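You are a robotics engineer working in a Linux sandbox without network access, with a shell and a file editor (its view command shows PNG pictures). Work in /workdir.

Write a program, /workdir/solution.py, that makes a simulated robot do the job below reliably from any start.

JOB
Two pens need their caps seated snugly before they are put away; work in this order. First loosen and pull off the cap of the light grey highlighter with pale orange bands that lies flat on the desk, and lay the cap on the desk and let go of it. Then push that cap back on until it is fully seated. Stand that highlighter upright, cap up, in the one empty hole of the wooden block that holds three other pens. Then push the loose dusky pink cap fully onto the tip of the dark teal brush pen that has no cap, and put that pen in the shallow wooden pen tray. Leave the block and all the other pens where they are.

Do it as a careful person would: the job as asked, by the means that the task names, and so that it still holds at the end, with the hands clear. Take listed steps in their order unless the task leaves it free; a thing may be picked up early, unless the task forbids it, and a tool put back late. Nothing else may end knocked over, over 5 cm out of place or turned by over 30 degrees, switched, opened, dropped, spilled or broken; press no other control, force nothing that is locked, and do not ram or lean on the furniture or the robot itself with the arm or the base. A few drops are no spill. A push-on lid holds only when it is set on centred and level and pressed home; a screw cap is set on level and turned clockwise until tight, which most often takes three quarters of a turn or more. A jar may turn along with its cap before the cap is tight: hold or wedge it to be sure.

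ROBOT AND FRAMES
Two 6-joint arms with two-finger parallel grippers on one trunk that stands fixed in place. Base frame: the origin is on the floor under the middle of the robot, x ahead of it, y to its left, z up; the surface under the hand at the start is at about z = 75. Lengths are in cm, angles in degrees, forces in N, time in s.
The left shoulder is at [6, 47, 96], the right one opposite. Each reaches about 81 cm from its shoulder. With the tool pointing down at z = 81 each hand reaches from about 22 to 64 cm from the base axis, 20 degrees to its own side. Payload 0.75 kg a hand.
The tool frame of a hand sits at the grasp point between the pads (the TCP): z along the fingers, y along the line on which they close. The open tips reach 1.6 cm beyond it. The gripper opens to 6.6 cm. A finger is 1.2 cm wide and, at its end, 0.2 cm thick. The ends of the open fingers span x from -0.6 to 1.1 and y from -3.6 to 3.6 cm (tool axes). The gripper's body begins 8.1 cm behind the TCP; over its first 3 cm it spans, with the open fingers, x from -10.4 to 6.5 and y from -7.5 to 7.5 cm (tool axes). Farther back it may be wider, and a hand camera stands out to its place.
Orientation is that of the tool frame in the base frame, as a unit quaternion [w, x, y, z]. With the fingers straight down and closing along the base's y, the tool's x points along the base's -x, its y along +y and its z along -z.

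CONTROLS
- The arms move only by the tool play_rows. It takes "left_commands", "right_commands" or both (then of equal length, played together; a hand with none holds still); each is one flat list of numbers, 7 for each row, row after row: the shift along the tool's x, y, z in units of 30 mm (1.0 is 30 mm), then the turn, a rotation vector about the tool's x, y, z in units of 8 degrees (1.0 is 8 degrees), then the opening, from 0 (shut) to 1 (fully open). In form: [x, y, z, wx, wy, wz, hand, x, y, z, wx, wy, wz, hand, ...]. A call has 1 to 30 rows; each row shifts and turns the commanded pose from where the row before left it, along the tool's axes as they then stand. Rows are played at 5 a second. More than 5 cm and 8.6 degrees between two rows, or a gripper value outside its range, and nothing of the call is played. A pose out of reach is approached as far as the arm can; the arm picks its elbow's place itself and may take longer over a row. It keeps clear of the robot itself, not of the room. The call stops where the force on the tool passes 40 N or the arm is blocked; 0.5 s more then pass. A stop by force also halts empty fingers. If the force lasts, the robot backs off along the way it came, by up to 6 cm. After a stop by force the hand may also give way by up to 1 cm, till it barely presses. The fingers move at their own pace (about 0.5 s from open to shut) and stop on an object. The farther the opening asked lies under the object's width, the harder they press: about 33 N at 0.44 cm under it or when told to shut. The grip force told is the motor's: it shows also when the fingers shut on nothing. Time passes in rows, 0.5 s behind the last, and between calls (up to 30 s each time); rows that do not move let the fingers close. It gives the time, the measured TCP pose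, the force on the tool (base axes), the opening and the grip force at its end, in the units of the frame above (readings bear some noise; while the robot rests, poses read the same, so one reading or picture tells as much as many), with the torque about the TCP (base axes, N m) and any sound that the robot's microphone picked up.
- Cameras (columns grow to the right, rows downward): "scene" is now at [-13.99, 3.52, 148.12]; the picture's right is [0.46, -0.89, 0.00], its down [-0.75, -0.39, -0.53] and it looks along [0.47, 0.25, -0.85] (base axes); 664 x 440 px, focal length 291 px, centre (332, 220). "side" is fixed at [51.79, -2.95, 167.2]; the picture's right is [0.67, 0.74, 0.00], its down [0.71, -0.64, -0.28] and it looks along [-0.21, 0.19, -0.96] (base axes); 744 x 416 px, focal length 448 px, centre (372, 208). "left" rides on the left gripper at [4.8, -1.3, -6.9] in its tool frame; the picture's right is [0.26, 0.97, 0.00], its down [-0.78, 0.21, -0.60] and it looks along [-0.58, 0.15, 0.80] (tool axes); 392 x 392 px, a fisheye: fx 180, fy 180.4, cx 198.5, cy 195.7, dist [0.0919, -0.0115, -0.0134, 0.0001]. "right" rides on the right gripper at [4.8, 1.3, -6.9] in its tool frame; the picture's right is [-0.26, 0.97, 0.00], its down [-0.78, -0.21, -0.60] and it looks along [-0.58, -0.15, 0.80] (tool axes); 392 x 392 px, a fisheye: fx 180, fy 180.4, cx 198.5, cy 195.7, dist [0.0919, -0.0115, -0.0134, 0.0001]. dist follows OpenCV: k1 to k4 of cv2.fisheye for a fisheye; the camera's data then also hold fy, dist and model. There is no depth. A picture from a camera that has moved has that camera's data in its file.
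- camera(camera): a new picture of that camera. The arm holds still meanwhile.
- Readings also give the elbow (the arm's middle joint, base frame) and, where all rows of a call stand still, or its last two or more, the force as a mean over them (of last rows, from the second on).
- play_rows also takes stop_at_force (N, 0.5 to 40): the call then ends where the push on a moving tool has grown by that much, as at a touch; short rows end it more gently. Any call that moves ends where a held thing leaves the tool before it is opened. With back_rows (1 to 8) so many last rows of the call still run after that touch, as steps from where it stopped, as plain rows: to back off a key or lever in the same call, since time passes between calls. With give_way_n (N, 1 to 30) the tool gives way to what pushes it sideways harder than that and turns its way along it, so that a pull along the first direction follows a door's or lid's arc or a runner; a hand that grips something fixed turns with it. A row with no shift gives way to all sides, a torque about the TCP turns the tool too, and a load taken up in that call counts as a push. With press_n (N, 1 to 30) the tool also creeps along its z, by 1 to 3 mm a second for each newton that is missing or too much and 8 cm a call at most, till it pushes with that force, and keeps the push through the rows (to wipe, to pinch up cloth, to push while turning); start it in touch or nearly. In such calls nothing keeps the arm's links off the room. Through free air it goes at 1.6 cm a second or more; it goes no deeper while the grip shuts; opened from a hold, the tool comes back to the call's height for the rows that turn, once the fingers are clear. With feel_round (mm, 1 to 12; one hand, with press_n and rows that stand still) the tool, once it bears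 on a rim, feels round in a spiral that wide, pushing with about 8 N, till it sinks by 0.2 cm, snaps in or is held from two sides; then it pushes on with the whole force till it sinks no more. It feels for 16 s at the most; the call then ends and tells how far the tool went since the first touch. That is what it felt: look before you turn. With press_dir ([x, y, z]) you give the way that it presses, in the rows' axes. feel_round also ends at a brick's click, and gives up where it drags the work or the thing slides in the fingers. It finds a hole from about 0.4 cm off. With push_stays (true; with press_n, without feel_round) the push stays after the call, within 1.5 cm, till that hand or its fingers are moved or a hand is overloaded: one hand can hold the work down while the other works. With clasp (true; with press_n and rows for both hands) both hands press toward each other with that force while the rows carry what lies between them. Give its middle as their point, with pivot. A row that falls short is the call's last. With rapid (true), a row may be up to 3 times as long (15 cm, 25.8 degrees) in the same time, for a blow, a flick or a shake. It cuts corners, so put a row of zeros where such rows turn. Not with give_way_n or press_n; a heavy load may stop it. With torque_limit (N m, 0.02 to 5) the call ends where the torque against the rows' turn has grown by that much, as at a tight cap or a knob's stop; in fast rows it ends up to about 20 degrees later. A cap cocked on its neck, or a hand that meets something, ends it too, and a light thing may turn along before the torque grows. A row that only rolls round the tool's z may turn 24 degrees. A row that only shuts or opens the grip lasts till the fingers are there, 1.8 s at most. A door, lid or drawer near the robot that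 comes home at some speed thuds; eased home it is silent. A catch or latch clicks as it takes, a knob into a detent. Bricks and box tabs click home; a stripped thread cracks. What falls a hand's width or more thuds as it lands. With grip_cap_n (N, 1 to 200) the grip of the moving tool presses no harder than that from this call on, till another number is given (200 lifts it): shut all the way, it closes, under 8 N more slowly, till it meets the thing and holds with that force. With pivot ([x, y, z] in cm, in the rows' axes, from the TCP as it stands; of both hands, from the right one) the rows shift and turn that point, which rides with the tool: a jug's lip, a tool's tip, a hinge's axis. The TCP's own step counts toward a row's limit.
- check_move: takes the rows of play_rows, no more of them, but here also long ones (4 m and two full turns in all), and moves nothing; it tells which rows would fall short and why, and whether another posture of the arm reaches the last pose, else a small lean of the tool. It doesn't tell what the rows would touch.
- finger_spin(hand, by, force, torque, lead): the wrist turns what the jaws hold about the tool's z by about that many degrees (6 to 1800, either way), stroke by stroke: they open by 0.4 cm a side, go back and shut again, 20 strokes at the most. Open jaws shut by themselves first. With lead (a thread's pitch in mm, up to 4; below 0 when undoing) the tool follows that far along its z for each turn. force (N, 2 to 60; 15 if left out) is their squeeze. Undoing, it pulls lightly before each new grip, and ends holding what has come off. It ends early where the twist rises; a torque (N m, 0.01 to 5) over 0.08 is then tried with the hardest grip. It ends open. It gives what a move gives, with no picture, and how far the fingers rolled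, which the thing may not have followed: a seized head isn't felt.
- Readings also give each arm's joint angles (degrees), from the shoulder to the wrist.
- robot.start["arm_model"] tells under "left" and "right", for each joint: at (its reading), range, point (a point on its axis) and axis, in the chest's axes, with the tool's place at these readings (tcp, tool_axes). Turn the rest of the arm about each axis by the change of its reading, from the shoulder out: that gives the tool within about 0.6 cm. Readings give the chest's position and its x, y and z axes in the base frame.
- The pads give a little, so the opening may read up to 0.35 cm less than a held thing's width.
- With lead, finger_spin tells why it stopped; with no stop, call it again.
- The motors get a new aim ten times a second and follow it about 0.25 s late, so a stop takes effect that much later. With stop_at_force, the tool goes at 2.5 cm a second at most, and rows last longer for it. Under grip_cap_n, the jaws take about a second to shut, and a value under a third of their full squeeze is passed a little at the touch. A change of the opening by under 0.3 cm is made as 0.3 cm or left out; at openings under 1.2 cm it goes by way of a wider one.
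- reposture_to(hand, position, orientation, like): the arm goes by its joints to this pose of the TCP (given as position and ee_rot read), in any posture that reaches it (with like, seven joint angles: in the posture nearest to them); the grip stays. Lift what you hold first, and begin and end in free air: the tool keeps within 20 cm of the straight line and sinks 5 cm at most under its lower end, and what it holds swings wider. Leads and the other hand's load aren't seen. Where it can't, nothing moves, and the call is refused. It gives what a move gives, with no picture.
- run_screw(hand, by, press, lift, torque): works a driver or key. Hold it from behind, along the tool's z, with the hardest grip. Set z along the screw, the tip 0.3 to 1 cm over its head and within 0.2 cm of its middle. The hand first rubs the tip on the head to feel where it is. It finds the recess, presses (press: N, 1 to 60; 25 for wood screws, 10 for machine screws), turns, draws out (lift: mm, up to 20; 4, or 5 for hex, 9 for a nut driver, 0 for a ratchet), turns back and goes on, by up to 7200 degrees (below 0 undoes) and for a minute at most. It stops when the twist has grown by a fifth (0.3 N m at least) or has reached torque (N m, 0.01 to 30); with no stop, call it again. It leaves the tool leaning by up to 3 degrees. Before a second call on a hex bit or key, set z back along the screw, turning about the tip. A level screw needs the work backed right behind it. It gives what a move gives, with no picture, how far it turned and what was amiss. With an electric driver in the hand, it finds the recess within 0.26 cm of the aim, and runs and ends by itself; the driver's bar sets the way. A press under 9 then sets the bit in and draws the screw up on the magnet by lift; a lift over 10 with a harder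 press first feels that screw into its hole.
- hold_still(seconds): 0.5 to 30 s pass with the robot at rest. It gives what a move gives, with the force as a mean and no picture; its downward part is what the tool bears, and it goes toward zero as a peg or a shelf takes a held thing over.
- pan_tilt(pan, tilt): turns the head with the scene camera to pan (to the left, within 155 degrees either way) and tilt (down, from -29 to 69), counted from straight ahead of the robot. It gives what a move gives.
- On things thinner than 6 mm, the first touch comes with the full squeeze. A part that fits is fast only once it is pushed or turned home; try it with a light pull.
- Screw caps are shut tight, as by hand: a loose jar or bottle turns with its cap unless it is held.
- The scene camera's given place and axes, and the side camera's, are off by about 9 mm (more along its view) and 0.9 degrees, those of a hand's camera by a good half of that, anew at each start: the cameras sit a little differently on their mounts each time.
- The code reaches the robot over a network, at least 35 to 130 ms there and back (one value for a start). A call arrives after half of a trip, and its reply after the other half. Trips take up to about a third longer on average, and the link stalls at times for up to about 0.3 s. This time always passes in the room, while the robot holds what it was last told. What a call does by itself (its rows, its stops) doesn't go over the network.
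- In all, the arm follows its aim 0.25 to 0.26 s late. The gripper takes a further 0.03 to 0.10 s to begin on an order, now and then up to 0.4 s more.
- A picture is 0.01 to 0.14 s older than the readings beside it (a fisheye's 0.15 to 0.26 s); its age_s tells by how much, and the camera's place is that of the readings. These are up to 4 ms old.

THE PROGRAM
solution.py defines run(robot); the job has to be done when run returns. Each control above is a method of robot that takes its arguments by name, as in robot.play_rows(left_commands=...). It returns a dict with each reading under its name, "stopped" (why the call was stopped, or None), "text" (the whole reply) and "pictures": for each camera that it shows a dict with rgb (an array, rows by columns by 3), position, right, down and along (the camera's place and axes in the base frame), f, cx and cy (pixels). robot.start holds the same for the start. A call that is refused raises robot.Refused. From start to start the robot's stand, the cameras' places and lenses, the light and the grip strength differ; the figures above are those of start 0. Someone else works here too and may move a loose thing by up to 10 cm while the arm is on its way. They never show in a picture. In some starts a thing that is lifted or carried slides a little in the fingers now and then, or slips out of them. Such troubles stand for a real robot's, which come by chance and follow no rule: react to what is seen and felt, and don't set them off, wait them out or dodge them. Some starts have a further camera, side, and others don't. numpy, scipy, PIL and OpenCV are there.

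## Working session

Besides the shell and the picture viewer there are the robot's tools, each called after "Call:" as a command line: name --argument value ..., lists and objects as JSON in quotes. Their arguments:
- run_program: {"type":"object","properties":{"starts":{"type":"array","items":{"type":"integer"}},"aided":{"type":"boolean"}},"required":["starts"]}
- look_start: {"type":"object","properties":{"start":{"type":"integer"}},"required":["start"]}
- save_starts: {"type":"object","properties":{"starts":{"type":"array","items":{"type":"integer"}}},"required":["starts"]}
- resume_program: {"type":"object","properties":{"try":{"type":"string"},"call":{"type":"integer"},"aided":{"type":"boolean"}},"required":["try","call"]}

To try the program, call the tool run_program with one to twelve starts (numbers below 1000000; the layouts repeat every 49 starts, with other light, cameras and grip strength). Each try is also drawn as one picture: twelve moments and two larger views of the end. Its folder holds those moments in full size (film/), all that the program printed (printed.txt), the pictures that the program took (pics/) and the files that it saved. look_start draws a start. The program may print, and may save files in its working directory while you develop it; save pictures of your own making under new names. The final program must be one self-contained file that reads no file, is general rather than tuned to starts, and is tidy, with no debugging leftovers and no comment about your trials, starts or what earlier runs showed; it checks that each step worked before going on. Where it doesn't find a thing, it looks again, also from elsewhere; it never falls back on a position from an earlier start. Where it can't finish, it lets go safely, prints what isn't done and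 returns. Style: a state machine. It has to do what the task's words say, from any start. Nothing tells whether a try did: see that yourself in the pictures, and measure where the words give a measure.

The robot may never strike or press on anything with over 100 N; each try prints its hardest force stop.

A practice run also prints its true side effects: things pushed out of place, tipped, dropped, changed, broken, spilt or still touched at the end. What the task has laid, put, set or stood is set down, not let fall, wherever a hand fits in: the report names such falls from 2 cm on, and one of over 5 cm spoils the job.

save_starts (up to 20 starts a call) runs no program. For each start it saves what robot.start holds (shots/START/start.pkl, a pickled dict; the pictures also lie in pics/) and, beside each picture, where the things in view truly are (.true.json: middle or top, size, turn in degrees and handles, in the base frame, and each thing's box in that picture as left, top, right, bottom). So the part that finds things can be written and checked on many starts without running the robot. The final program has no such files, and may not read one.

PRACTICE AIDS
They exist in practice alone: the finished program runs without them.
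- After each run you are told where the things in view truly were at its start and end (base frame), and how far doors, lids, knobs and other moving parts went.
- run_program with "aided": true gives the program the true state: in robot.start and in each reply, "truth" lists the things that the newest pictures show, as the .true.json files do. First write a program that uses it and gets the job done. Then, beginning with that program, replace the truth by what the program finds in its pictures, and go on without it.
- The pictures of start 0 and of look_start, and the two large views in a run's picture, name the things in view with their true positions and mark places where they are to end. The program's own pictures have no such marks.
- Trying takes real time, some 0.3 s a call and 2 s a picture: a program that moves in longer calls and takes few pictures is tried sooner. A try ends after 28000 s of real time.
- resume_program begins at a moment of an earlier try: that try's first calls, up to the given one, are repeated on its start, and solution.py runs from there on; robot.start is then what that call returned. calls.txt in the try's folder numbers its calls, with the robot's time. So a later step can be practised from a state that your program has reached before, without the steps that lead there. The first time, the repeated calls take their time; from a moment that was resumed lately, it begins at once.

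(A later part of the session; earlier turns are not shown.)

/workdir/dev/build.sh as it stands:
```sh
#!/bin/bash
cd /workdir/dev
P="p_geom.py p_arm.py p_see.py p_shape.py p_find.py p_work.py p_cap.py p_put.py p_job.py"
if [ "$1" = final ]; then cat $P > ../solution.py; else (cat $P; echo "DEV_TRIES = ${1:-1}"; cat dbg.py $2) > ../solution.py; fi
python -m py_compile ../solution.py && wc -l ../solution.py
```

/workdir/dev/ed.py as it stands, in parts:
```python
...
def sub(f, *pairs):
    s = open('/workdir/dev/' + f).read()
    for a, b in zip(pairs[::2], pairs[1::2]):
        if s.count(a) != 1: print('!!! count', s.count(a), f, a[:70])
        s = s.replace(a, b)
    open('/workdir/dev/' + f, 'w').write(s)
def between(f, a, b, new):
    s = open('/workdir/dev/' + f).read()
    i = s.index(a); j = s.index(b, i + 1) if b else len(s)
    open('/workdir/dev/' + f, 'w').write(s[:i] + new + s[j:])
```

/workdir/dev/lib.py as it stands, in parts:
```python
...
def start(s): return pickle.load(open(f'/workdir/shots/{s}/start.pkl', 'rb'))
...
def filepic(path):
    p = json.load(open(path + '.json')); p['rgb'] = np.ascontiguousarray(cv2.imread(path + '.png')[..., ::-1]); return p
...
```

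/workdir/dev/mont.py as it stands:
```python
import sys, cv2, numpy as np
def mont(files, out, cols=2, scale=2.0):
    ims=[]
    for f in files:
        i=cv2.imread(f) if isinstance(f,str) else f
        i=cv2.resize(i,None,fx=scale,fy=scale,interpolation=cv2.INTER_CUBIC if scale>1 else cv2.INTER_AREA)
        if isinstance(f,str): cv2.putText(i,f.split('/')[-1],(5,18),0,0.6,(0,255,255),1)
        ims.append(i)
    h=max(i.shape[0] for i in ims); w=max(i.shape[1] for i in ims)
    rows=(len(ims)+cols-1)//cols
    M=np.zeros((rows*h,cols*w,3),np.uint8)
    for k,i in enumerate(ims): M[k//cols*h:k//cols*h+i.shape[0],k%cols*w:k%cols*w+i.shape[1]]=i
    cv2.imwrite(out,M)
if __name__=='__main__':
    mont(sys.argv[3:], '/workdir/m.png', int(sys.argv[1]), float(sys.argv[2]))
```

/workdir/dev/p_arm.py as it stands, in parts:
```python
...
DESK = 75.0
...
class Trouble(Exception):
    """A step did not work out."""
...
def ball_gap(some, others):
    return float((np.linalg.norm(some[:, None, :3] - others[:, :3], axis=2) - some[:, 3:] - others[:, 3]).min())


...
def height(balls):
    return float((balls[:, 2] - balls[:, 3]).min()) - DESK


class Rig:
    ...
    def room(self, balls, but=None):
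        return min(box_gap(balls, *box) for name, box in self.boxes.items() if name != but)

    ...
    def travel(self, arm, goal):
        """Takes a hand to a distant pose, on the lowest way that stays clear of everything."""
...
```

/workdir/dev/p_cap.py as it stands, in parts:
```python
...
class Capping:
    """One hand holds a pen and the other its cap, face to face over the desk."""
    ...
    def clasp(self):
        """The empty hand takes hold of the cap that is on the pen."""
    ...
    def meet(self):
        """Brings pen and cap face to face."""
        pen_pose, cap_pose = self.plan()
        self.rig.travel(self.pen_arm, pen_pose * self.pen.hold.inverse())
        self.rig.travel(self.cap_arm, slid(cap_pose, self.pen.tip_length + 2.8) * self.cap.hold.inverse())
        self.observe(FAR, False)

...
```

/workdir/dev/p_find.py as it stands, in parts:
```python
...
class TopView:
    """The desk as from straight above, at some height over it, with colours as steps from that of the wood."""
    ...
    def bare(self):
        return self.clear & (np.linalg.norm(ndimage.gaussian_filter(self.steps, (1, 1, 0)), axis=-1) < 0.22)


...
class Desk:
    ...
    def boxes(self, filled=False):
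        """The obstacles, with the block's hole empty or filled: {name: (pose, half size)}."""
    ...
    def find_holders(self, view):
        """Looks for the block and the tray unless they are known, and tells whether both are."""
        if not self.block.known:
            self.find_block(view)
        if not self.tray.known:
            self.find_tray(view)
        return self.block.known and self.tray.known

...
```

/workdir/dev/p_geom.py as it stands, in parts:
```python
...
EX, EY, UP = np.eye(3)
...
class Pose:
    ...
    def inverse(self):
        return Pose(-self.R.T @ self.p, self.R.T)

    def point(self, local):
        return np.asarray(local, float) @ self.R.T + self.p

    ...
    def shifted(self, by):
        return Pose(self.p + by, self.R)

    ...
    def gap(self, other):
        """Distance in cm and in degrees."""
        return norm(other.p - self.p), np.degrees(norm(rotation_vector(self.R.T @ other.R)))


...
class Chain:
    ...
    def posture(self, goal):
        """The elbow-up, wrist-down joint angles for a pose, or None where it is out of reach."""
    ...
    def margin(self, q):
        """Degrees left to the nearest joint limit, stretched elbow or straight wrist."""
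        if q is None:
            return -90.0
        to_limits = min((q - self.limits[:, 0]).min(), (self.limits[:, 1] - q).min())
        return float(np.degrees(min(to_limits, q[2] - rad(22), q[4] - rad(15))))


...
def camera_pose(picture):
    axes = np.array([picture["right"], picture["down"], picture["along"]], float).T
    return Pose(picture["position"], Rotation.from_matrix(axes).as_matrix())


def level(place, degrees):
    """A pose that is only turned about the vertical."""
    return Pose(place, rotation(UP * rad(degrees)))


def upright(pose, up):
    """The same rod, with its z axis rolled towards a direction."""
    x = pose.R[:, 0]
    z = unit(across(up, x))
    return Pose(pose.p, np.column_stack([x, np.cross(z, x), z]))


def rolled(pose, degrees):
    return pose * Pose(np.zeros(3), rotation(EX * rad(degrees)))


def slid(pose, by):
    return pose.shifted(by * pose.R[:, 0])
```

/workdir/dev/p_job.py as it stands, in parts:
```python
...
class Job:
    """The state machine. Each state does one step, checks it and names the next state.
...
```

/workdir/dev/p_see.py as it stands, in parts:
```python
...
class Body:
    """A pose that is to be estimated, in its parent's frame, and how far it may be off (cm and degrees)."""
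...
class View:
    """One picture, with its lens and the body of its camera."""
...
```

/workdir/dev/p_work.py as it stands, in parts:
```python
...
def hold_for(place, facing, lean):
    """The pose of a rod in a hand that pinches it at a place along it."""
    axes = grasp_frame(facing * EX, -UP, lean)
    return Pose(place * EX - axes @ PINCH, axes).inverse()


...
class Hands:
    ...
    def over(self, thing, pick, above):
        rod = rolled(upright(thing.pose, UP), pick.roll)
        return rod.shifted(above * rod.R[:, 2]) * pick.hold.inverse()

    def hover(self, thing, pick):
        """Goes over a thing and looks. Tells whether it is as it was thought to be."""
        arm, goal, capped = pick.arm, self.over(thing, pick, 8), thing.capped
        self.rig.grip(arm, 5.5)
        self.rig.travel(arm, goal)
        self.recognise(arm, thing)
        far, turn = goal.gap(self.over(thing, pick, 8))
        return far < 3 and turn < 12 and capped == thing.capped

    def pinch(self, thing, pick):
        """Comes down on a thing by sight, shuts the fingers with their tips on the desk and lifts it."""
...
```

```bash
cd /workdir/runs; for s in 12 1037; do echo "#### $s"; awk '/^== cap_brush/{n++} n==1' 022_start$s/log.txt | awk '/^== recover/{exit} {print}' | grep -v "cannot reach" | cut -c1-200 | tail -28; done
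```

```text
#### 12
      l w 2.77 bias [ 0.48 -0.52 -0.2 ] [1.25 1.76 0.44]
   move 211 l err [ 0.02  0.05 -0.12] 0.1deg at [50.61 22.41 76.38]
   move 212 l err [ 0.21 -0.09  0.41] 0.7deg at [50.8  22.27 75.81]
   move 215 l err [ 0.09 -0.06 -0.02] 0.3deg at [50.97 22.44 80.27]
   look 216 [0.77]
      l w 0.9 bias [ 0.48 -0.52 -0.2 ] [1.25 1.76 0.44] hold at -2.26 y -0.02 deep 0.12 lean 18.2 yaw 0.6 true [54.2, 23.1, 80.0] y-91.0 t90
   travel 219 r to [34.07  5.49 83.64] err [-0.03  0.22  0.93] margin 19 [  69.   51.   51.  -20.   71. -104.]
   look 220 [0.87]
      r w 5.47 bias [-0.23  0.82 -0.13] [-2.33 -1.2   0.6 ]
  recognised pink cap False [34.95  6.69 75.64] hd -179.7 el -0.0 true [35.6, 7.0, 75.6] y-90.0 t91
  pinch pink cap right 15.3 hold at 2.80 y 0.00 deep -0.00 lean 20.0 yaw 0.0 roll 0
   move 223 r err [-0.02  0.16  0.25] 0.6deg at [34.52  6.85 79.38]
   look 224 [0.89]
      r w 4.46 bias [-0.25  0.89  0.09] [-2.52 -2.11  0.96]
   move 226 r err [-0.11  0.13  0.08] 0.2deg at [34.43  6.81 77.02]
   look 227 [0.85]
      r w 2.77 bias [-0.15  0.94 -0.08] [-2.53 -2.99  0.92]
   move 229 r err [ 0.01 -0.1   0.03] 0.4deg at [34.54  6.59 76.67]
   move 230 r err [0.04 0.12 0.32] 0.3deg at [34.58  6.81 75.86]
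   move 233 r err [0.12 0.14 0.16] 0.6deg at [34.64  6.63 80.46]
   look 234 [0.63]
      r w 1.19 bias [-0.15  0.94 -0.08] [-2.53 -2.99  0.92] hold at 2.79 y -0.01 deep 0.04 lean 17.5 yaw -0.2 true [35.7, 6.9, 80.3] y-91.0 t91
  meeting [36. -8. 84.] hd -90.0 el 0.0 ups [-0.87 -0.    0.5 ] [0.5  0.   0.87]
   travel 235 r to [ 34.83 -14.38  94.52] err [ 0.01  0.01 -0.5 ] margin 39 [  57.    8.  105.  -22.   54. -113.]
   travel 239 l to [35.89 -5.74 84.05] err [ 0.14  0.41 -0.13] margin 27 [  74.   43.   89.  -89.   45. -138.]
   travel 242 r to [ 36.01 -17.44  84.04] err [-0.33  0.17 -0.02] margin 37 [ 30.  33.  92.  31.  76. 110.]
  TROUBLE 244 the brush pen does not show where it should be
   see failed 244 right brush pen 0.24
#### 1037
   look 208 [0.72]
      l w 0.9 bias [-0.6   0.2  -0.12] [-1.1   1.23  0.5 ] hold at -2.13 y -0.02 deep 0.11 lean 9.4 yaw -0.6 true [54.0, 17.9, 80.1] y-90.0 t90
   travel 211 r to [35.5   2.64 83.64] err [0.03 0.04 0.62] margin 26 [ 69.  44.  67. -30.  61. -99.]
   look 212 [0.87]
      r w 5.46 bias [ 0.05 -0.69 -0.04] [ 1.74 -0.48  0.08]
  recognised pink cap False [35.88  1.59 75.64] hd -179.9 el -0.0 true [35.6, 2.0, 75.6] y-90.0 t91
  pinch pink cap right 19.5 hold at 2.80 y 0.00 deep -0.00 lean 28.0 yaw 0.0 roll 0
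   move 215 r err [-0.07 -0.02  0.09] 0.3deg at [35.41  1.57 79.22]
   look 216 [0.85]
      r w 4.47 bias [-0.02 -0.69 -0.32] [ 1.9  -1.46 -0.19]
   move 218 r err [ 0.01  0.02 -0.06] 0.3deg at [35.51  1.61 76.88]
   look 219 [0.79]
      r w 2.76 bias [-0.12 -0.69 -0.33] [ 1.97 -2.81 -0.34]
   move 220 r err [-0.06 -0.06 -0.09] 0.2deg at [35.46  1.53 76.55]
   move 221 r err [-0.04  0.12  0.31] 0.3deg at [35.48  1.72 75.84]
   move 224 r err [-0.    0.1   0.26] 0.3deg at [35.43  1.5  80.56]
   look 225 [0.57]
      r w 1.17 bias [-0.12 -0.69 -0.33] [ 1.97 -2.81 -0.34] hold at 2.97 y -0.02 deep 0.09 lean 27.0 yaw -0.3 true [35.7, 1.9, 80.5] y-90.0 t91
  meeting [36. -8. 84.] hd -90.0 el 0.0 ups [-0.87 -0.    0.5 ] [0.5  0.   0.87]
   travel 226 r to [ 35.73 -13.24  94.4 ] err [-0.08  0.35 -0.24] margin 42 [  62.   12.  102.  -33.   57. -102.]
   travel 230 l to [35.9  -5.87 84.04] err [ 0.05  0.22 -0.32] margin 23 [  76.   47.   79.  -77.   54. -150.]
   travel 233 r to [ 36.03 -17.62  84.09] err [-0.2   0.18 -0.01] margin 39 [ 27.  31.  98.  40.  71. 103.]
   look 235 [0.6, 0.66, 0.5]
      l w 0.9 bias [ 0.14 -0.74  0.09] [ 0.39 -0.82 -1.11] hold at -2.13 y -0.01 deep 0.15 lean 8.0 yaw 0.1 true [37.0, -2.9, 84.6] y-3.0 t91
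      r w 1.14 bias [-0.2  -0.05  0.73] [-0.23 -1.17  0.62] hold at 2.94 y -0.02 deep 0.12 lean 26.9 yaw -0.1 true [35.5, -16.7, 83.2] y2.0 t86
  MISFIT [6.42 1.6  1.12 0.  ] true gap 6.45
  !! 236 play_rows stopped in row 8 (right hand): the held thing left the tool; the commanded pose is now the measured one []
  TROUBLE 236 the pink cap slipped out of the fingers
```

```bash
cd /workdir/runs; python ../dev/mont.py 3 0.62 022_start10/look_237_l.jpg 022_start10/look_237_r.jpg 022_start13/look_254_r.jpg 022_start12/look_244_r.jpg 022_start1037/look_235_l.jpg 022_start1037/look_235_r.jpg
```

```text
(no output)
```

View /workdir/m.png

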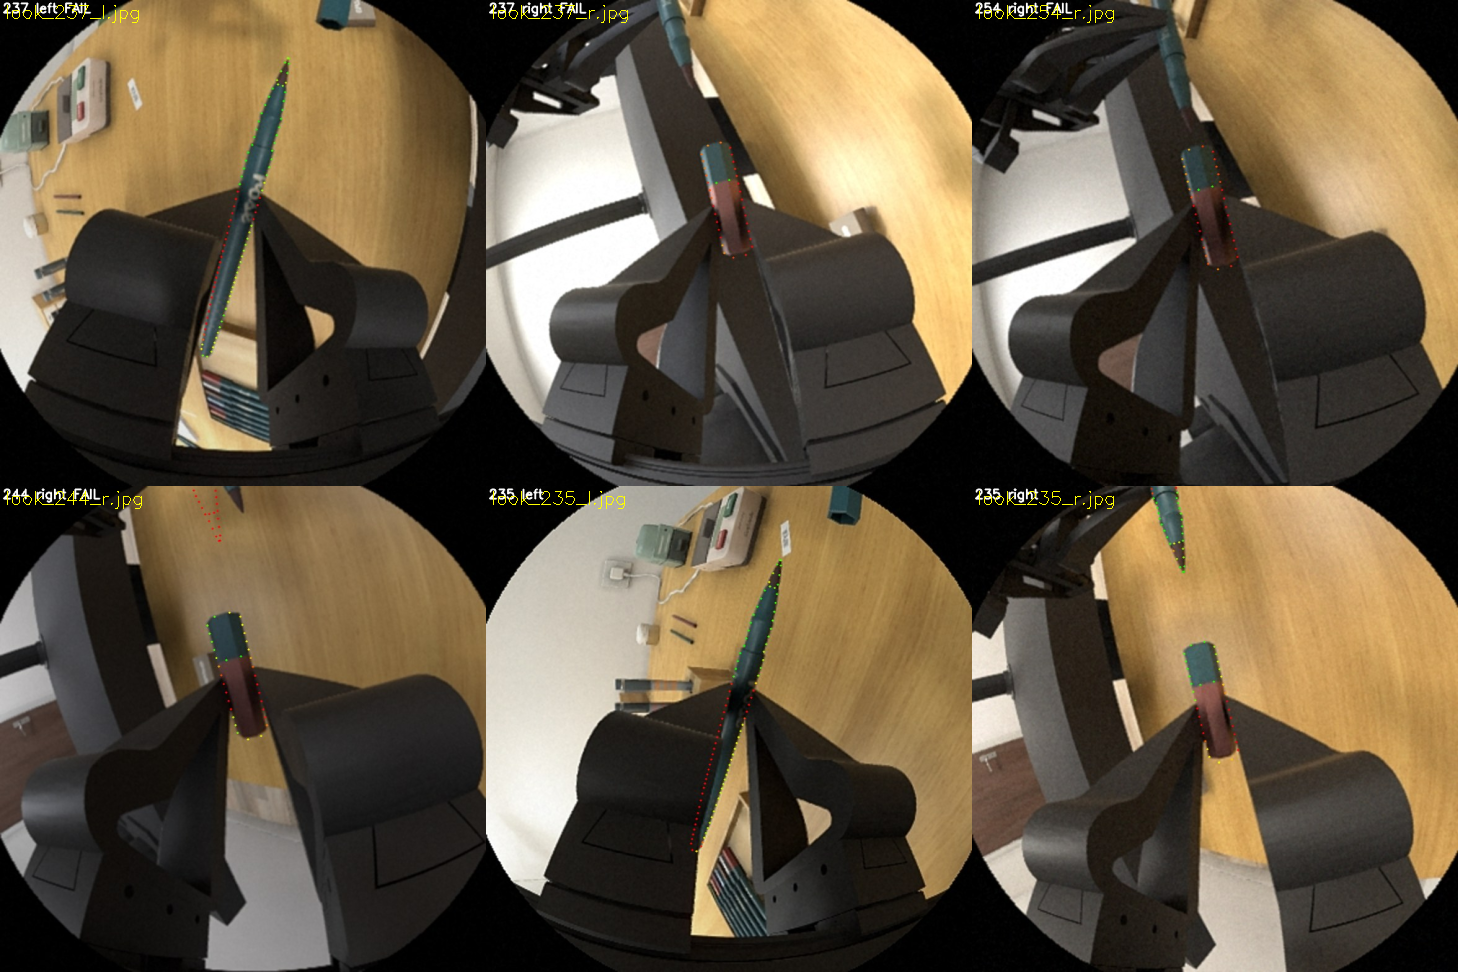

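```bash
cd /workdir/runs; awk '/^== recover/{n++} n==1' 022_start1037/log.txt | cut -c1-200 | uniq -c | head -90; sed -n 232,240p 022_start1037/calls.txt | cut -c1-250
```

```text
      1 == recover call 236 t 495.4 cpu 27
      1    move 239 r err [ 0.02 -0.06  0.09] 0.2deg at [ 38.43 -18.04  88.23]
      1    travel 240 r to [ 29.65 -42.    98.85] err [-0.03 -0.01 -0.38] margin 48 [ 11. -20. 123.   1.  78.  11.]
      1   place [29.  -8.1 75.5] hd -90.0 el 0.0
      1    travel 243 l to [28.99 -5.97 79.15] err [-0.1   0.13 -0.13] margin 20 [ 65.  50.  62.   3.  61. 154.]
      1    move 244 l err [ 0.08  0.07 -0.32] 0.5deg at [29.06 -5.9  77.91]
      1    move 245 l err [ 0.06  0.08 -0.3 ] 0.4deg at [29.05 -5.89 77.48]
      1    move 246 l err [ 0.06  0.19 -0.32] 0.5deg at [29.04 -5.78 77.01]
      1    move 247 l err [ 0.1   0.1  -0.26] 0.5deg at [29.08 -5.87 76.62]
      1    move 248 l err [ 0.07  0.13 -0.25] 0.4deg at [29.05 -5.84 76.18]
      1    move 249 l err [0.27 0.03 0.05] 0.7deg at [29.25 -5.94 76.03]
      1    move 250 l err [ 0.38 -0.21  0.47] 0.9deg at [29.37 -6.18 76.  ]
      1    move 253 l err [ 0.05  0.17 -0.4 ] 0.5deg at [29.56 -6.   78.28]
      1    move 255 l err [ 0.08  0.14 -0.23] 0.4deg at [29.72 -5.82 81.09]
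      1    look 256 [0.84]
      1       l w 5.49 bias [-0.01 -0.03  0.1 ] [ 0.01 -2.62 -0.01]
      1   recognised brush pen False [29.37 -3.16 75.49] hd -90.1 el 0.1 true [29.9, -2.6, 75.5] y-1.0 t90
      1    travel 258 l to [29.65 42.   98.85] err [ 0.26 -0.22 -0.09] margin 48 [ 12. -20. 122.   1.  78.  11.]
      1 == clear call 258 t 557.4 cpu 28
      1 == survey call 258 t 557.4 cpu 28
      1   find brush pen True [30.06 -1.74 75.5 ] hd -91.8 el 0.0 0.63 true [29.9, -2.6, 75.5] y-1.0 t90
      1   find pink cap True [ 31.46 -10.13  75.64] hd -134.0 el 0.0 0.67 
      1 == cap_brush call 260 t 558.5 cpu 29
      1    travel 261 l to [29.97 -4.64 83.5 ] err [0.08 0.24 0.13] margin 23 [ 60.  35.  85.  23.  38. 132.]
      1    look 262 [0.84]
      1       l w 5.49 bias [-0.64  0.05  0.14] [-0.56 -1.77  0.86]
      1   recognised brush pen False [29.92 -2.55 75.5 ] hd -90.1 el 0.0 true [29.9, -2.6, 75.5] y-1.0 t90
      1   pinch brush pen left 18.8 hold at -2.20 y 0.00 deep -0.00 lean 28.0 yaw 0.0 roll 0
      1    move 265 l err [ 0.03  0.17 -0.37] 0.6deg at [29.94 -5.27 78.63]
      1    look 266 [0.86]
      1       l w 4.5 bias [-0.57  0.12  0.17] [-0.75 -1.3   1.07]
      1    move 268 l err [ 0.1   0.12 -0.09] 0.1deg at [30.01 -5.32 76.72]
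      1    look 269 [0.84]
      1       l w 2.79 bias [-0.5   0.17  0.24] [-0.79 -1.62  1.14]
      1    move 271 l err [-0.02  0.05 -0.08] 0.2deg at [29.9  -5.37 76.42]
      1    move 272 l err [ 0.1  -0.24  0.45] 0.6deg at [30.02 -5.66 75.86]
      1    move 275 l err [-0.1  -0.02 -0.07] 0.3deg at [30.1  -5.53 80.25]
      1    look 276 [0.68]
      1       l w 0.9 bias [-0.5   0.17  0.24] [-0.79 -1.62  1.14] hold at -1.96 y -0.03 deep 0.13 lean 29.8 yaw 0.2 true [30.2, -2.5, 79.9] y-1.0 t90
      1    travel 278 l to [30.29  2.08 80.79] err [-0.12 -0.07 -0.03] margin 11 [ 55.  29. 104.  39.  26. 113.]
      1    travel 281 r to [ 31.18 -10.42  83.64] err [ 0.05 -0.44  0.07] margin 8 [  56.   20.  106.   -4.   44. -167.]
      1    look 282 [0.88]
      1       r w 5.49 bias [ 0.41 -0.66 -0.02] [ 0.09 -0.36  5.85]
      1   recognised pink cap False [ 31.77 -11.63  75.64] hd -123.0 el -0.0 true [32.3, -11.3, 75.6] y-26.0 t91
      1   pinch pink cap right 12.0 hold at 2.80 y 0.00 deep -0.00 lean 10.0 yaw 0.0 roll 0
      1   TROUBLE 283 the right arm cannot reach that far
232 485.8 s play_rows
233 492.2 s play_rows
234 492.3 s camera
235 492.5 s camera
236 495.4 s play_rows
237 496.5 s hold_still
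238 498.2 s play_rows
239 501.0 s play_rows
240 506.6 s play_rows
```

```bash
cd /workdir/runs; grep -h "meeting" 022_*/log.txt 019_*/log.txt | sort | uniq -c | sort -rn; grep -c "cannot reach" 022_*/log.txt; grep -h SHORT 022_*/log.txt
```

```text
     19   meeting [ 36. -14.  84.] hd 90.0 el 0.0 ups [ 0.5  -0.    0.87] [-0.87  0.    0.5 ]
      5   meeting [36. -8. 84.] hd -90.0 el 0.0 ups [-0.87 -0.    0.5 ] [0.5  0.   0.87]
      4   meeting [36. -8. 84.] hd 90.0 el 0.0 ups [ 0.5  -0.    0.87] [-0.87  0.    0.5 ]
      2   meeting [36. -8. 84.] hd -70.0 el 0.0 ups [-0.66 -0.24  0.71] [0.47 0.17 0.87]
      2   meeting [30. -8. 84.] hd -110.0 el 0.0 ups [-0.81  0.3   0.5 ] [ 0.47 -0.17  0.87]
      2   meeting [ 30. -14.  84.] hd -110.0 el 0.0 ups [-0.47  0.17  0.87] [ 0.81 -0.3   0.5 ]
      1   meeting [36. -8. 84.] hd -110.0 el 0.0 ups [-0.81  0.3   0.5 ] [ 0.47 -0.17  0.87]
      1   meeting [36. -8. 84.] hd -110.0 el 0.0 ups [-0.47  0.17  0.87] [ 0.66 -0.24  0.71]
      1   meeting [ 36. -14.  84.] hd -90.0 el 0.0 ups [-0.87 -0.    0.5 ] [0.71 0.   0.71]
      1   meeting [ 36. -14.  84.] hd -90.0 el 0.0 ups [-0.87 -0.    0.5 ] [0.5  0.   0.87]
022_start10/log.txt:0
022_start1037/log.txt:3
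022_start12/log.txt:2
022_start13/log.txt:0
022_start777/log.txt:0
022_start8/log.txt:2
```

```bash
cd /workdir/dev; cat lib.py; cat ed.py; cat t12.py | head -60; ls ../runs/022_start10 | head -20; ls ../runs/022_start10/pics | head
```

```text
import sys, os, pickle, json, glob, time
for f in os.environ.get('PARTS', 'p_geom p_arm p_see p_shape p_find p_work p_cap p_put p_job').split():
    exec(compile(open(f'/workdir/dev/{f}.py').read(), f + '.py', 'exec'))
np.set_printoptions(precision=2, suppress=True, linewidth=200)
from mont import mont
def tool(rep, side):
    w, x, y, z = rep[side + '_ee_rot']; return Pose(rep[side + '_position'], Rotation.from_quat([x, y, z, w]).as_matrix())
def campose(p):
    return Pose(p['position'], Rotation.from_matrix(np.array([p['right'], p['down'], p['along']]).T).as_matrix())
def shots(folder):
    """(n, side, picture, last readings, truth)"""
    st, log = pickle.load(open(f'/workdir/runs/{folder}/log.pkl', 'rb'))
    last = st; out = [(0, c, p, st, {t['name']: t for t in st.get('truth', [])}) for c, p in st['pictures'].items()]
    for n, name, kw, rep in log:
        if 'left_position' in rep: last = rep
        for c, p in rep.get('pictures', {}).items(): out.append((n, c, p, last, {t['name']: t for t in rep.get('truth', [])}))
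    return out
def start(s): return pickle.load(open(f'/workdir/shots/{s}/start.pkl', 'rb'))
def overlay(view, items, Z=3, reach=2.5, crop=None, text=''):
    im = cv2.resize(np.ascontiguousarray(view.rgb[..., ::-1].astype(np.uint8)), None, fx=Z, fy=Z, interpolation=cv2.INTER_CUBIC)
    cs, _ = cv2.findContours(cv2.resize((view.clear > .5).astype(np.uint8), None, fx=Z, fy=Z, interpolation=cv2.INTER_NEAREST), cv2.RETR_LIST, cv2.CHAIN_APPROX_NONE)
    cv2.drawContours(im, cs, -1, (200, 120, 0), 1)
    allp = []
    for shape, pose in items:
        S = Sight(view, shape, Body(pose)); S.measure(pose, reach); px = S.outline(pose)[1]; allp.append(px)
        for p, t, g in zip(px, S.targets, np.sqrt(S.weights / shape.weight)):
            a = tuple(np.round(((p + .5) * Z - .5) * 16).clip(-1e5, 1e5).astype(int).tolist()); b = tuple(np.round(((t + .5) * Z - .5) * 16).clip(-1e5, 1e5).astype(int).tolist())
            if g > .25: cv2.line(im, a, b, (255, 0, 255), 1, cv2.LINE_AA, 4)
            cv2.circle(im, a, 20, (0, int(255 * min(1, 2 * g)), int(255 * min(1, 2 - 2 * g))), -1, cv2.LINE_AA, 4)
    if crop:
        allp = np.vstack(allp); c = (np.clip(allp, 0, np.array(view.rgb.shape[1::-1])).max(0) + np.clip(allp, 0, np.array(view.rgb.shape[1::-1])).min(0)) / 2 * Z
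        im = cv2.getRectSubPix(im, (int(crop[0] * Z), int(crop[1] * Z)), (float(round(c[0])) + .5, float(round(c[1])) + .5))
    cv2.putText(im, text, (4, 14), 0, .45, (0, 0, 0), 3); cv2.putText(im, text, (4, 14), 0, .45, (255, 255, 255), 1)
    return im
def filepic(path):
    p = json.load(open(path + '.json')); p['rgb'] = np.ascontiguousarray(cv2.imread(path + '.png')[..., ::-1]); return p
I0 = Pose([0, 0, 0], np.eye(3))
_cal = {}
def mount(s, side):
    if (s, side) not in _cal:
        st = start(s) if isinstance(s, int) else pickle.load(open(f'/workdir/runs/{s}/log.pkl', 'rb'))[0]
        p = st['pictures'][side]; m = tool(st, side).inverse() * campose(p)
        v = View(p, Body(m)); b = Body(I0, [.5, .5, .5, .3, .3, .3]); S = Sight(v, fingertips(st[side + '_gripper_width']), b)
        S.measure(v.climb(S.shape, I0, [.5, .5, .5, .3, .3, .3])[1], 2.5); fit([S]); _cal[s, side] = b.pose.inverse() * m
    return _cal[s, side]
def rectify(view, pose, x0, x1, S=60, half=1.0):
    e = pose.local(view.camera.place().p); t = unit(np.cross(EX, e))
    xs = np.arange(x0, x1, 1 / S); ys = np.arange(-half, half, 1 / S)
    P = pose.point(xs[None, :, None] * EX + ys[:, None, None] * t)
    im = cv2.remap(np.ascontiguousarray(view.rgb[..., ::-1].astype(np.uint8)), view.pixels(P).astype(np.float32), None, cv2.INTER_CUBIC)
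    return im
def drawprof(im, rod, x0, S=60, half=1.0):
    im = im.copy()
    for a, b, r0, r1, c in rod.pieces:
        for sg in (1, -1): cv2.line(im, (int((a - x0) * S), int((half + sg * r0) * S)), (int((b - x0) * S), int((half + sg * r1) * S)), (0, 255, 0), 1)
        cv2.line(im, (int((a - x0) * S), int((half + r0) * S)), (int((a - x0) * S), int((half + r0) * S) + 8), (0, 255, 0), 1)
    for k in range(int(np.ceil(x0)), int(x0 + im.shape[1] / S) + 1):
        cv2.line(im, (int((k - x0) * S), 0), (int((k - x0) * S), 8), (0, 0, 0), 1); cv2.putText(im, str(k), (int((k - x0) * S) + 2, 14), 0, .4, (0, 0, 0), 1)
    return im
def tagged(folder):
    st, log = pickle.load(open(f'/workdir/runs/{folder}/log.pkl', 'rb')); last = st; out = {}
    for n, name, kw, rep in log:
        if 'left_position' in rep: last = rep
        if name == 'camera': out[kw.get('tag', n), kw['camera']] = (rep['pictures'][kw['camera']], last)
    return out

def handview(s, p, last, c, slack=(1,1,.6,3,3,3)):
    hand = Body(tool(last, c), slack); v = View(p, Body(mount(s, c), parent=hand)); w = last[c + '_gripper_width']
    for sign in (1, -1):
        H = (FINGER_HULL + [0, w / 2, 0]) * [1, sign, 1]; v.hide(hand.pose.point(H))
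    return v, hand
def picof(run, n):
    calls = [int(l.split()[0]) for l in open(f'/workdir/runs/{run}/calls.txt') if l.split()[-1] == 'camera']
    fs = sorted((f for f in glob.glob(f'/workdir/runs/{run}/pics/*.png') if not os.path.basename(f).startswith('000')), key=lambda f: int(os.path.basename(f).split('_')[0]))
    return filepic(fs[calls.index(n)][:-4])
import sys
def sub(f, *pairs):
    s = open('/workdir/dev/' + f).read()
    for a, b in zip(pairs[::2], pairs[1::2]):
        if s.count(a) != 1: print('!!! count', s.count(a), f, a[:70])
        s = s.replace(a, b)
    open('/workdir/dev/' + f, 'w').write(s)
def between(f, a, b, new):
    s = open('/workdir/dev/' + f).read()
    i = s.index(a); j = s.index(b, i + 1) if b else len(s)
    open('/workdir/dev/' + f, 'w').write(s[:i] + new + s[j:])
from lib import *
class R: pass
r=R(); r.start=start(0); rig=Rig(r); desk=Desk(); hands=Hands(rig,desk)
for sh in (0,-10):
  desk.block.pose=level((52,8+sh,80.8),90); desk.hole=HOLES[0]; desk.tray.pose=level((33,26+sh,76.6),0); rig.boxes={'stand':OWN_STAND,**desk.boxes()}
  for th,arm,c,h in ((desk.marker,rig.right,(54.2,-3+sh),0),(desk.brush,rig.left,(54,23+sh),180),(desk.brush.cap,rig.right,(35.6,7+sh),180)):
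    print(sh,th.name); shape=th.shape; anywhere = shape.centre[0] + np.array([0, -0.25, 0.25]) * (shape.front - shape.back - 2)
    for dx in (9,6,3,0,-5):
        row=''
        for dy in (9,6,3,0,-3,-6,-9):
            pose=slid(level((c[0]+dx,c[1]+dy,75.55),h),-shape.centre[0])
            if np.hypot(dx,dy)>10.9: row+=' '; continue
            if rig.room(th.balls(pose))<0: row+='#'; continue
            if hands.plan_pick(arm,pose,th.grasp).hold: row+='D'
            elif any(hands.plan_pick(a,pose,Grasp(anywhere,f)).hold for a in rig.arms for f in (1,-1)): row+='h'
            else: row+='.'
        print('   ',f'{dx:3}',row)
calls.txt
film
film.png
log.txt
look_010_r.jpg
look_014_r.jpg
look_018_r.jpg
look_025_r.jpg
look_033_l.jpg
look_033_r.jpg
look_038_l.jpg
look_038_r.jpg
look_042_l.jpg
look_042_r.jpg
look_046_l.jpg
look_046_r.jpg
look_057_l.jpg
look_057_r.jpg
look_076_l.jpg
look_078_l.jpg
000_left.json
000_left.png
000_right.json
000_right.png
000_scene.json
000_scene.png
000_side.json
000_side.png
002_left.json
002_left.png
```

```bash
cd /workdir/dev; python - <<'E'
from ed import *
between('p_cap.py', '    def plan(self):', '    def clasp(self):', '''    def stances(self, arm, frame, clearance):
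        """The ways in which an arm can hold its part on an axis: ease, bare desk behind it, roll, pose, balls."""
        hold = self.pen.hold if arm is self.pen_arm else self.cap.hold
        for roll in range(-60, 61, 15):
            pose = rolled(frame, roll)
            hand = pose * hold.inverse()
            q = arm.chain.posture(hand)
            if arm.chain.margin(q) < 3:
                continue
            balls, eye = arm.balls(q, 2.0, loaded=False), (hand * arm.mount).p
            rays = frame.point(np.outer((-2, 1, 4, 7), EX)) - eye
            backdrop = np.minimum(clearance(eye + rays * (DESK - eye[2]) / rays[:, 2:]), 3).mean()
            if height(balls) > 3.5 and self.rig.room(balls) > 2.5:
                yield min(arm.chain.margin(q), 22), backdrop, roll, pose, balls

    def plan(self):
        """Poses of pen and cap, joined, that both arms reach well and that their cameras see from two sides."""
        clearance, best = self.hands.desk.clearance(), (-np.inf, None, None)
        for x, y, turn in product((32, 36, 40), (-20, -14, -8, -2, 4), (-20, 0, 20)):
            frame = level((x, y, DESK + 9), 90 * self.cap_arm.outward[1] + turn)
            for pen, cap in product(*(self.stances(arm, frame, clearance) for arm in (self.pen_arm, self.cap_arm))):
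                askew = abs(abs(pen[2] - cap[2]) - 90)
                worth = (min(pen[0], cap[0]) + 6 * (pen[1] + cap[1]) + min(clearance(frame.p[None])[0], 8)
                         - 0.15 * askew)
                if askew < 20 and worth > best[0] and ball_gap(pen[4], cap[4]) > 1.2:
                    best = (worth, pen[3], cap[3])
        if best[1] is None:
            raise Trouble("there is no room for both hands to work")
        return best[1:]

''')
E
cat > t13.py <<'E'
from lib import *
class R: pass
def setup(run):
    r=R(); r.start=start(0); r.Refused=Exception; job=Job(r); desk=job.desk
    f=sorted(x for x in glob.glob(f'/workdir/runs/{run}/pics/*_scene.png') if '/000_' not in x)[0]
    p=filepic(f[:-4]); v=View(p,Body(camera_pose(p))); desk.bare=TopView(v,0).bare(); desk.find_holders(v); job.rig.boxes=desk.boxes(True)
    return job,v
if __name__=='__main__':
  for run in ('022_start12','022_start8','022_start10'):
    job,v=setup(run); desk=job.desk; print(run, desk.block.pose.p)
    for pen,arm in ((desk.brush,job.left),(desk.marker,job.right)):
        for l1,l2 in product((7,18,28),(8,17,27)):
            pen.hold=hold_for(pen.grasp.places[0],1,l1); pen.cap.hold=hold_for(pen.cap.grasp.places[0],-1,l2)
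            c=Capping(job.hands,pen,arm); t=time.time()
            try: a,b=c.plan()
            except Trouble as e: print(pen.name,l1,l2,e); continue
            t=time.time()-t; cl=desk.clearance(); fr=upright(a,UP)
            out=[[ (round(s[0]),round(s[1],1),s[2]) for s in c.stances(ar,fr,cl) if s[3].gap(ps)[1]<1] for ar,ps in ((c.pen_arm,a),(c.cap_arm,b))]
            print(f'  {pen.name:12}',l1,l2,a.p,round(np.degrees(np.arctan2(a.R[1,0],a.R[0,0]))),*[f'{x[0][0]} {x[0][1]} {x[0][2]} |' for x in out],round(t,1))
E
python t13.py
```

```text
022_start12 [50.46  6.65 80.8 ]
  brush pen    7 8 [36. -8. 84.] -90 21 1.7 60 | 22 3.0 -30 | 0.7
  brush pen    7 17 [40. -8. 84.] -110 22 2.8 30 | 22 2.4 -45 | 0.7
  brush pen    7 27 [36. -8. 84.] -110 22 3.0 30 | 22 2.0 -45 | 0.8
  brush pen    18 8 [36. -8. 84.] -90 22 1.9 60 | 22 3.0 -30 | 0.8
  brush pen    18 17 [36. -8. 84.] -70 21 2.7 45 | 22 3.0 -30 | 0.8
  brush pen    18 27 [36. -8. 84.] -70 21 2.7 45 | 22 3.0 -30 | 0.9
  brush pen    28 8 [36. -8. 84.] -70 22 2.7 45 | 19 3.0 -30 | 0.9
  brush pen    28 17 [36. -8. 84.] -70 22 2.7 45 | 22 3.0 -30 | 0.9
  brush pen    28 27 [36. -8. 84.] -70 22 2.7 45 | 22 3.0 -30 | 1.0
  highlighter  7 8 [36. -8. 84.] 70 22 2.1 45 | 22 2.3 -30 | 0.7
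  highlighter  7 17 [36. -8. 84.] 110 20 3.0 30 | 20 2.9 -45 | 0.8
  highlighter  7 27 [36. -8. 84.] 110 20 3.0 30 | 22 2.6 -45 | 0.9
  highlighter  18 8 [36. -8. 84.] 70 22 2.1 45 | 22 2.3 -30 | 0.8
  highlighter  18 17 [36. -8. 84.] 110 22 3.0 30 | 20 2.9 -45 | 0.9
  highlighter  18 27 [36. -8. 84.] 110 22 3.0 30 | 22 2.6 -45 | 0.9
  highlighter  28 8 [ 32. -14.  84.] 70 22 1.6 45 | 20 3.0 -30 | 0.9
  highlighter  28 17 [36. -8. 84.] 110 22 2.9 30 | 20 2.9 -45 | 0.9
  highlighter  28 27 [36. -8. 84.] 110 22 2.9 30 | 22 2.6 -45 | 1.0
022_start8 [50.26  2.71 80.8 ]
  brush pen    7 8 [36. -8. 84.] -110 22 2.2 60 | 22 2.7 -15 | 0.8
  brush pen    7 17 [36. -8. 84.] -110 22 2.2 60 | 22 3.0 -15 | 0.8
  brush pen    7 27 [36. -8. 84.] -110 22 3.0 30 | 22 2.1 -45 | 0.9
  brush pen    18 8 [36. -8. 84.] -90 16 2.9 45 | 22 3.0 -30 | 0.8
  brush pen    18 17 [36. -8. 84.] -70 21 2.3 45 | 22 3.0 -30 | 0.9
  brush pen    18 27 [36. -8. 84.] -70 21 2.3 45 | 22 3.0 -30 | 0.9
  brush pen    28 8 [36. -8. 84.] -90 22 1.8 60 | 22 3.0 -30 | 0.9
  brush pen    28 17 [36. -8. 84.] -90 22 1.8 60 | 22 3.0 -30 | 1.0
  brush pen    28 27 [36. -8. 84.] -90 22 1.8 60 | 22 3.0 -30 | 1.0
  highlighter  7 8 [36. -8. 84.] 70 22 1.7 45 | 22 2.1 -30 | 0.8
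  highlighter  7 17 [36. -8. 84.] 110 20 3.0 30 | 20 2.1 -45 | 0.9
  highlighter  7 27 [36. -8. 84.] 110 20 3.0 30 | 22 2.5 -45 | 0.9
  highlighter  18 8 [ 32. -14.  84.] 70 22 1.4 45 | 20 3.0 -30 | 0.8
  highlighter  18 17 [ 36. -14.  84.] 70 22 2.2 45 | 21 2.5 -30 | 0.9
  highlighter  18 27 [36. -8. 84.] 110 22 2.6 30 | 22 2.5 -45 | 1.0
  highlighter  28 8 [ 32. -14.  84.] 70 22 1.7 45 | 20 3.0 -30 | 0.9
  highlighter  28 17 [ 36. -14.  84.] 70 22 2.2 45 | 21 2.5 -30 | 1.0
  highlighter  28 27 [36. -8. 84.] 110 22 2.2 30 | 22 2.5 -45 | 1.0
022_start10 [52.71 -3.62 80.8 ]
  brush pen    7 8 [40. -8. 84.] -110 22 2.8 30 | 21 2.3 -45 | 0.8
  brush pen    7 17 [ 36. -14.  84.] -110 15 2.2 60 | 22 2.8 -30 | 0.8
  brush pen    7 27 [40. -8. 84.] -110 22 2.8 30 | 22 2.2 -45 | 0.9
  brush pen    18 8 [36. -8. 84.] -70 21 3.0 45 | 19 3.0 -30 | 0.9
  brush pen    18 17 [36. -8. 84.] -70 21 3.0 45 | 22 3.0 -30 | 1.0
  brush pen    18 27 [ 40. -14.  84.] -110 17 2.9 30 | 22 3.0 -45 | 1.0
  brush pen    28 8 [ 36. -14.  84.] -90 21 2.0 60 | 22 2.9 -30 | 1.0
  brush pen    28 17 [ 36. -14.  84.] -90 21 2.0 60 | 22 2.9 -30 | 1.1
  brush pen    28 27 [ 36. -14.  84.] -90 21 2.0 60 | 22 3.0 -30 | 1.1
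  highlighter  7 8 [ 36. -14.  84.] 70 22 1.7 45 | 17 3.0 -30 | 0.8
  highlighter  7 17 [ 36. -14.  84.] 70 22 1.7 45 | 21 3.0 -30 | 1.0
  highlighter  7 27 [ 36. -14.  84.] 110 22 2.9 30 | 15 2.5 -45 | 1.0
  highlighter  18 8 [ 32. -20.  84.] 70 22 3.0 30 | 8 3.0 -45 | 0.9
  highlighter  18 17 [ 36. -14.  84.] 70 22 1.5 45 | 21 3.0 -30 | 1.0
  highlighter  18 27 [ 36. -14.  84.] 90 22 2.2 45 | 13 3.0 -45 | 1.0
  highlighter  28 8 [ 36. -14.  84.] 70 22 1.5 45 | 17 3.0 -30 | 0.9
  highlighter  28 17 [ 36. -14.  84.] 70 22 1.5 45 | 21 3.0 -30 | 1.0
  highlighter  28 27 [ 36. -14.  84.] 90 22 2.2 30 | 13 3.0 -45 | 1.0
```

```bash
cd /workdir/dev; python - <<'E'
from ed import *
sub('p_cap.py', '''        """Brings pen and cap face to face."""
        pen_pose, cap_pose = self.plan()
        self.rig.travel(self.pen_arm, pen_pose * self.pen.hold.inverse())
        self.rig.travel(self.cap_arm, slid(cap_pose, self.pen.tip_length + 2.8) * self.cap.hold.inverse())
''', '''        """Brings pen and cap face to face, the cap a little drawn back, so that its camera sees more of the pen."""
        pen_pose, cap_pose = self.plan()
        waiting = cap_pose.shifted(cap_pose.R @ [self.pen.tip_length + 2, 0, 3])
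        self.rig.travel(self.pen_arm, pen_pose * self.pen.hold.inverse())
        self.rig.travel(self.cap_arm, waiting * self.cap.hold.inverse())
''')
sub('p_work.py', '''        far, turn = goal.gap(self.over(thing, pick, 8))
        return far < 3 and turn < 12 and capped == thing.capped
''', '''        far, turn = goal.gap(self.over(thing, pick, 8))
        in_reach = arm.chain.margin(arm.chain.posture(self.over(thing, pick, 0) * arm.bias.inverse())) > -5
        return far < 3 and turn < 12 and in_reach and capped == thing.capped
''')
E
grep -n "margin" p_*.py; python - <<'E'
import pickle
s=pickle.load(open('/workdir/shots/0/start.pkl','rb')); print(s['arm_model']['right']['range'])
E
```

```text
p_arm.py:76:            if error > 0.1 or self.chain.margin(q) < -10:
p_arm.py:241:            if arm.chain.margin(q) > 0 and min(ball_gap(arm.balls(q), balls), self.room(arm.balls(q))) > 3:
p_cap.py:35:            if arm.chain.margin(q) < 3:
p_cap.py:41:                yield min(arm.chain.margin(q), 22), backdrop, roll, pose, balls
p_find.py:184:    def with_other_pens(self, places, margin):
p_find.py:185:        """Whether places are in the block or, within a margin, in the filled part of the tray."""
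p_find.py:187:        in_lane = (across_tray > self.lane[0] + margin) & (across_tray < self.lane[1] - margin)
p_find.py:189:                | inside(places, self.tray.pose, TRAY_HALF + margin) & ~in_lane)
p_find.py:193:        shape, margin = thing.shape, 0.6 if near is None else 3.0
p_find.py:196:        places = places[~self.with_other_pens(places, margin)]
p_find.py:201:                          if score > 0.33 and not self.with_other_pens(pose.point(shape.centre), margin))
p_geom.py:153:    def margin(self, q):
p_work.py:100:        return min(arm.chain.margin(q), 20.0) - 15 * max(0.0, 1.2 - room)
p_work.py:156:        in_reach = arm.chain.margin(arm.chain.posture(self.over(thing, pick, 0) * arm.bias.inverse())) > -5
[[-175.0, 175.0], [-104.0, 70.0], [0.0, 0.0], [2.0, 178.0], [-175.0, 175.0], [-105.0, 126.0], [-175.0, 175.0]]
```

```bash
cd /workdir/dev; sed -i 's/arm.bias.inverse())) > -5/arm.bias.inverse())) > 0/' p_work.py; cd ../runs; for d in 022_*; do echo "## $d"; awk '/^==/{if(s)print s; s=""} /MISFIT/{gsub(/[][]/," "); s=s sprintf("%.1f/%.2f/%.0f ",$2,$3,$4)} /HOLE/{gsub(/[][]/," "); if($5!="None")s=s sprintf("h%.1f/%.2f/%.0f ",$5,$6,$7)}' $d/log.txt; done
```

```text
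## 022_start10
5.4/0.17/2 
5.7/0.57/1 3.6/0.57/3 3.1/0.08/0 1.8/0.03/0 0.5/0.07/0 0.1/0.03/1 
h-0.9/22.40/88 h3.0/4.16/4 h0.8/0.17/0 h0.8/0.05/1 h-1.1/0.05/0 h-3.2/0.16/1 h-5.2/0.18/1 
9.7/1.32/4 5.0/0.42/3 4.5/0.14/1 4.5/0.10/0 3.1/0.11/0 1.9/0.06/0 0.7/0.08/0 0.1/0.02/2 
## 022_start1037
4.2/0.72/1 
4.6/1.66/2 3.1/0.42/5 2.9/0.15/1 3.1/0.03/0 1.9/0.03/1 0.6/0.06/2 0.1/0.03/2 
h-0.8/20.89/89 h2.6/2.79/3 h0.5/0.07/2 h-1.4/0.11/1 h-3.5/0.12/1 h-5.3/0.03/1 
6.4/1.60/1 
6.5/1.58/1 4.4/0.35/2 4.6/0.02/0 3.2/0.18/1 2.1/0.16/0 0.8/0.04/0 0.2/0.05/0 0.1/0.04/0 
## 022_start12
4.8/0.44/1 
6.4/1.72/1 3.5/0.23/1 3.1/0.02/0 1.8/0.09/1 0.6/0.08/0 0.1/0.04/4 
h-1.0/21.67/89 h3.7/4.19/3 h0.6/0.22/1 h1.1/0.12/2 h0.2/0.57/2 h0.9/0.09/2 h-1.0/0.17/1 h-3.1/0.06/1 h-5.1/0.20/1 
7.6/1.69/4 5.0/0.45/7 4.5/0.16/1 4.6/0.08/0 3.2/0.14/1 2.0/0.16/0 0.8/0.08/0 0.2/0.06/0 -0.0/0.02/1 
## 022_start13
5.1/0.58/2 
4.0/2.54/7 3.3/0.70/6 3.1/0.25/1 3.1/0.03/0 2.0/0.01/1 0.6/0.10/1 0.1/0.01/1 
h-0.5/17.54/90 h3.3/2.32/2 h0.7/0.14/2 h0.8/0.11/1 h-1.3/0.03/0 h-3.4/0.03/1 h-5.3/0.09/0 
5.4/1.73/1 4.4/0.15/3 
5.3/2.43/4 4.5/0.45/7 4.5/0.15/2 4.6/0.08/1 3.1/0.09/1 2.0/0.05/0 0.8/0.04/0 0.2/0.04/0 0.1/0.02/1 
## 022_start777
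4.8/0.41/2 
6.0/1.83/3 3.8/0.63/5 3.0/0.28/3 3.1/0.12/1 1.8/0.04/2 0.6/0.03/1 0.0/0.06/1 
h-0.7/22.14/90 h3.4/4.53/3 h1.1/0.17/1 h0.9/0.13/1 h0.9/0.12/1 h0.7/0.21/2 h1.0/0.05/1 h-1.5/0.16/1 h-3.6/0.05/0 h-5.2/0.07/0 
7.7/0.48/3 4.8/0.37/1 4.6/0.06/0 3.1/0.06/0 2.0/0.07/0 0.8/0.02/0 0.3/0.04/0 0.1/0.04/0 
## 022_start8
4.6/0.26/4 
4.8/1.45/2 3.1/0.52/2 3.1/0.10/1 2.0/0.11/1 0.6/0.08/7 0.3/0.06/7 0.1/0.06/1 
h-0.9/19.32/89 h3.2/3.86/3 h0.8/0.13/1 h0.8/0.06/1 h-1.4/0.06/1 h-3.8/0.11/1 h-5.3/0.22/1 
6.6/1.86/4 4.4/0.13/2 4.6/0.05/0 3.2/0.13/4 3.5/0.10/0 2.0/0.06/2 0.9/0.07/1 0.2/0.03/0 0.1/0.03/1 
```

```bash
cd /workdir/dev; ./build.sh 4
```

```text
1945 ../solution.py
```

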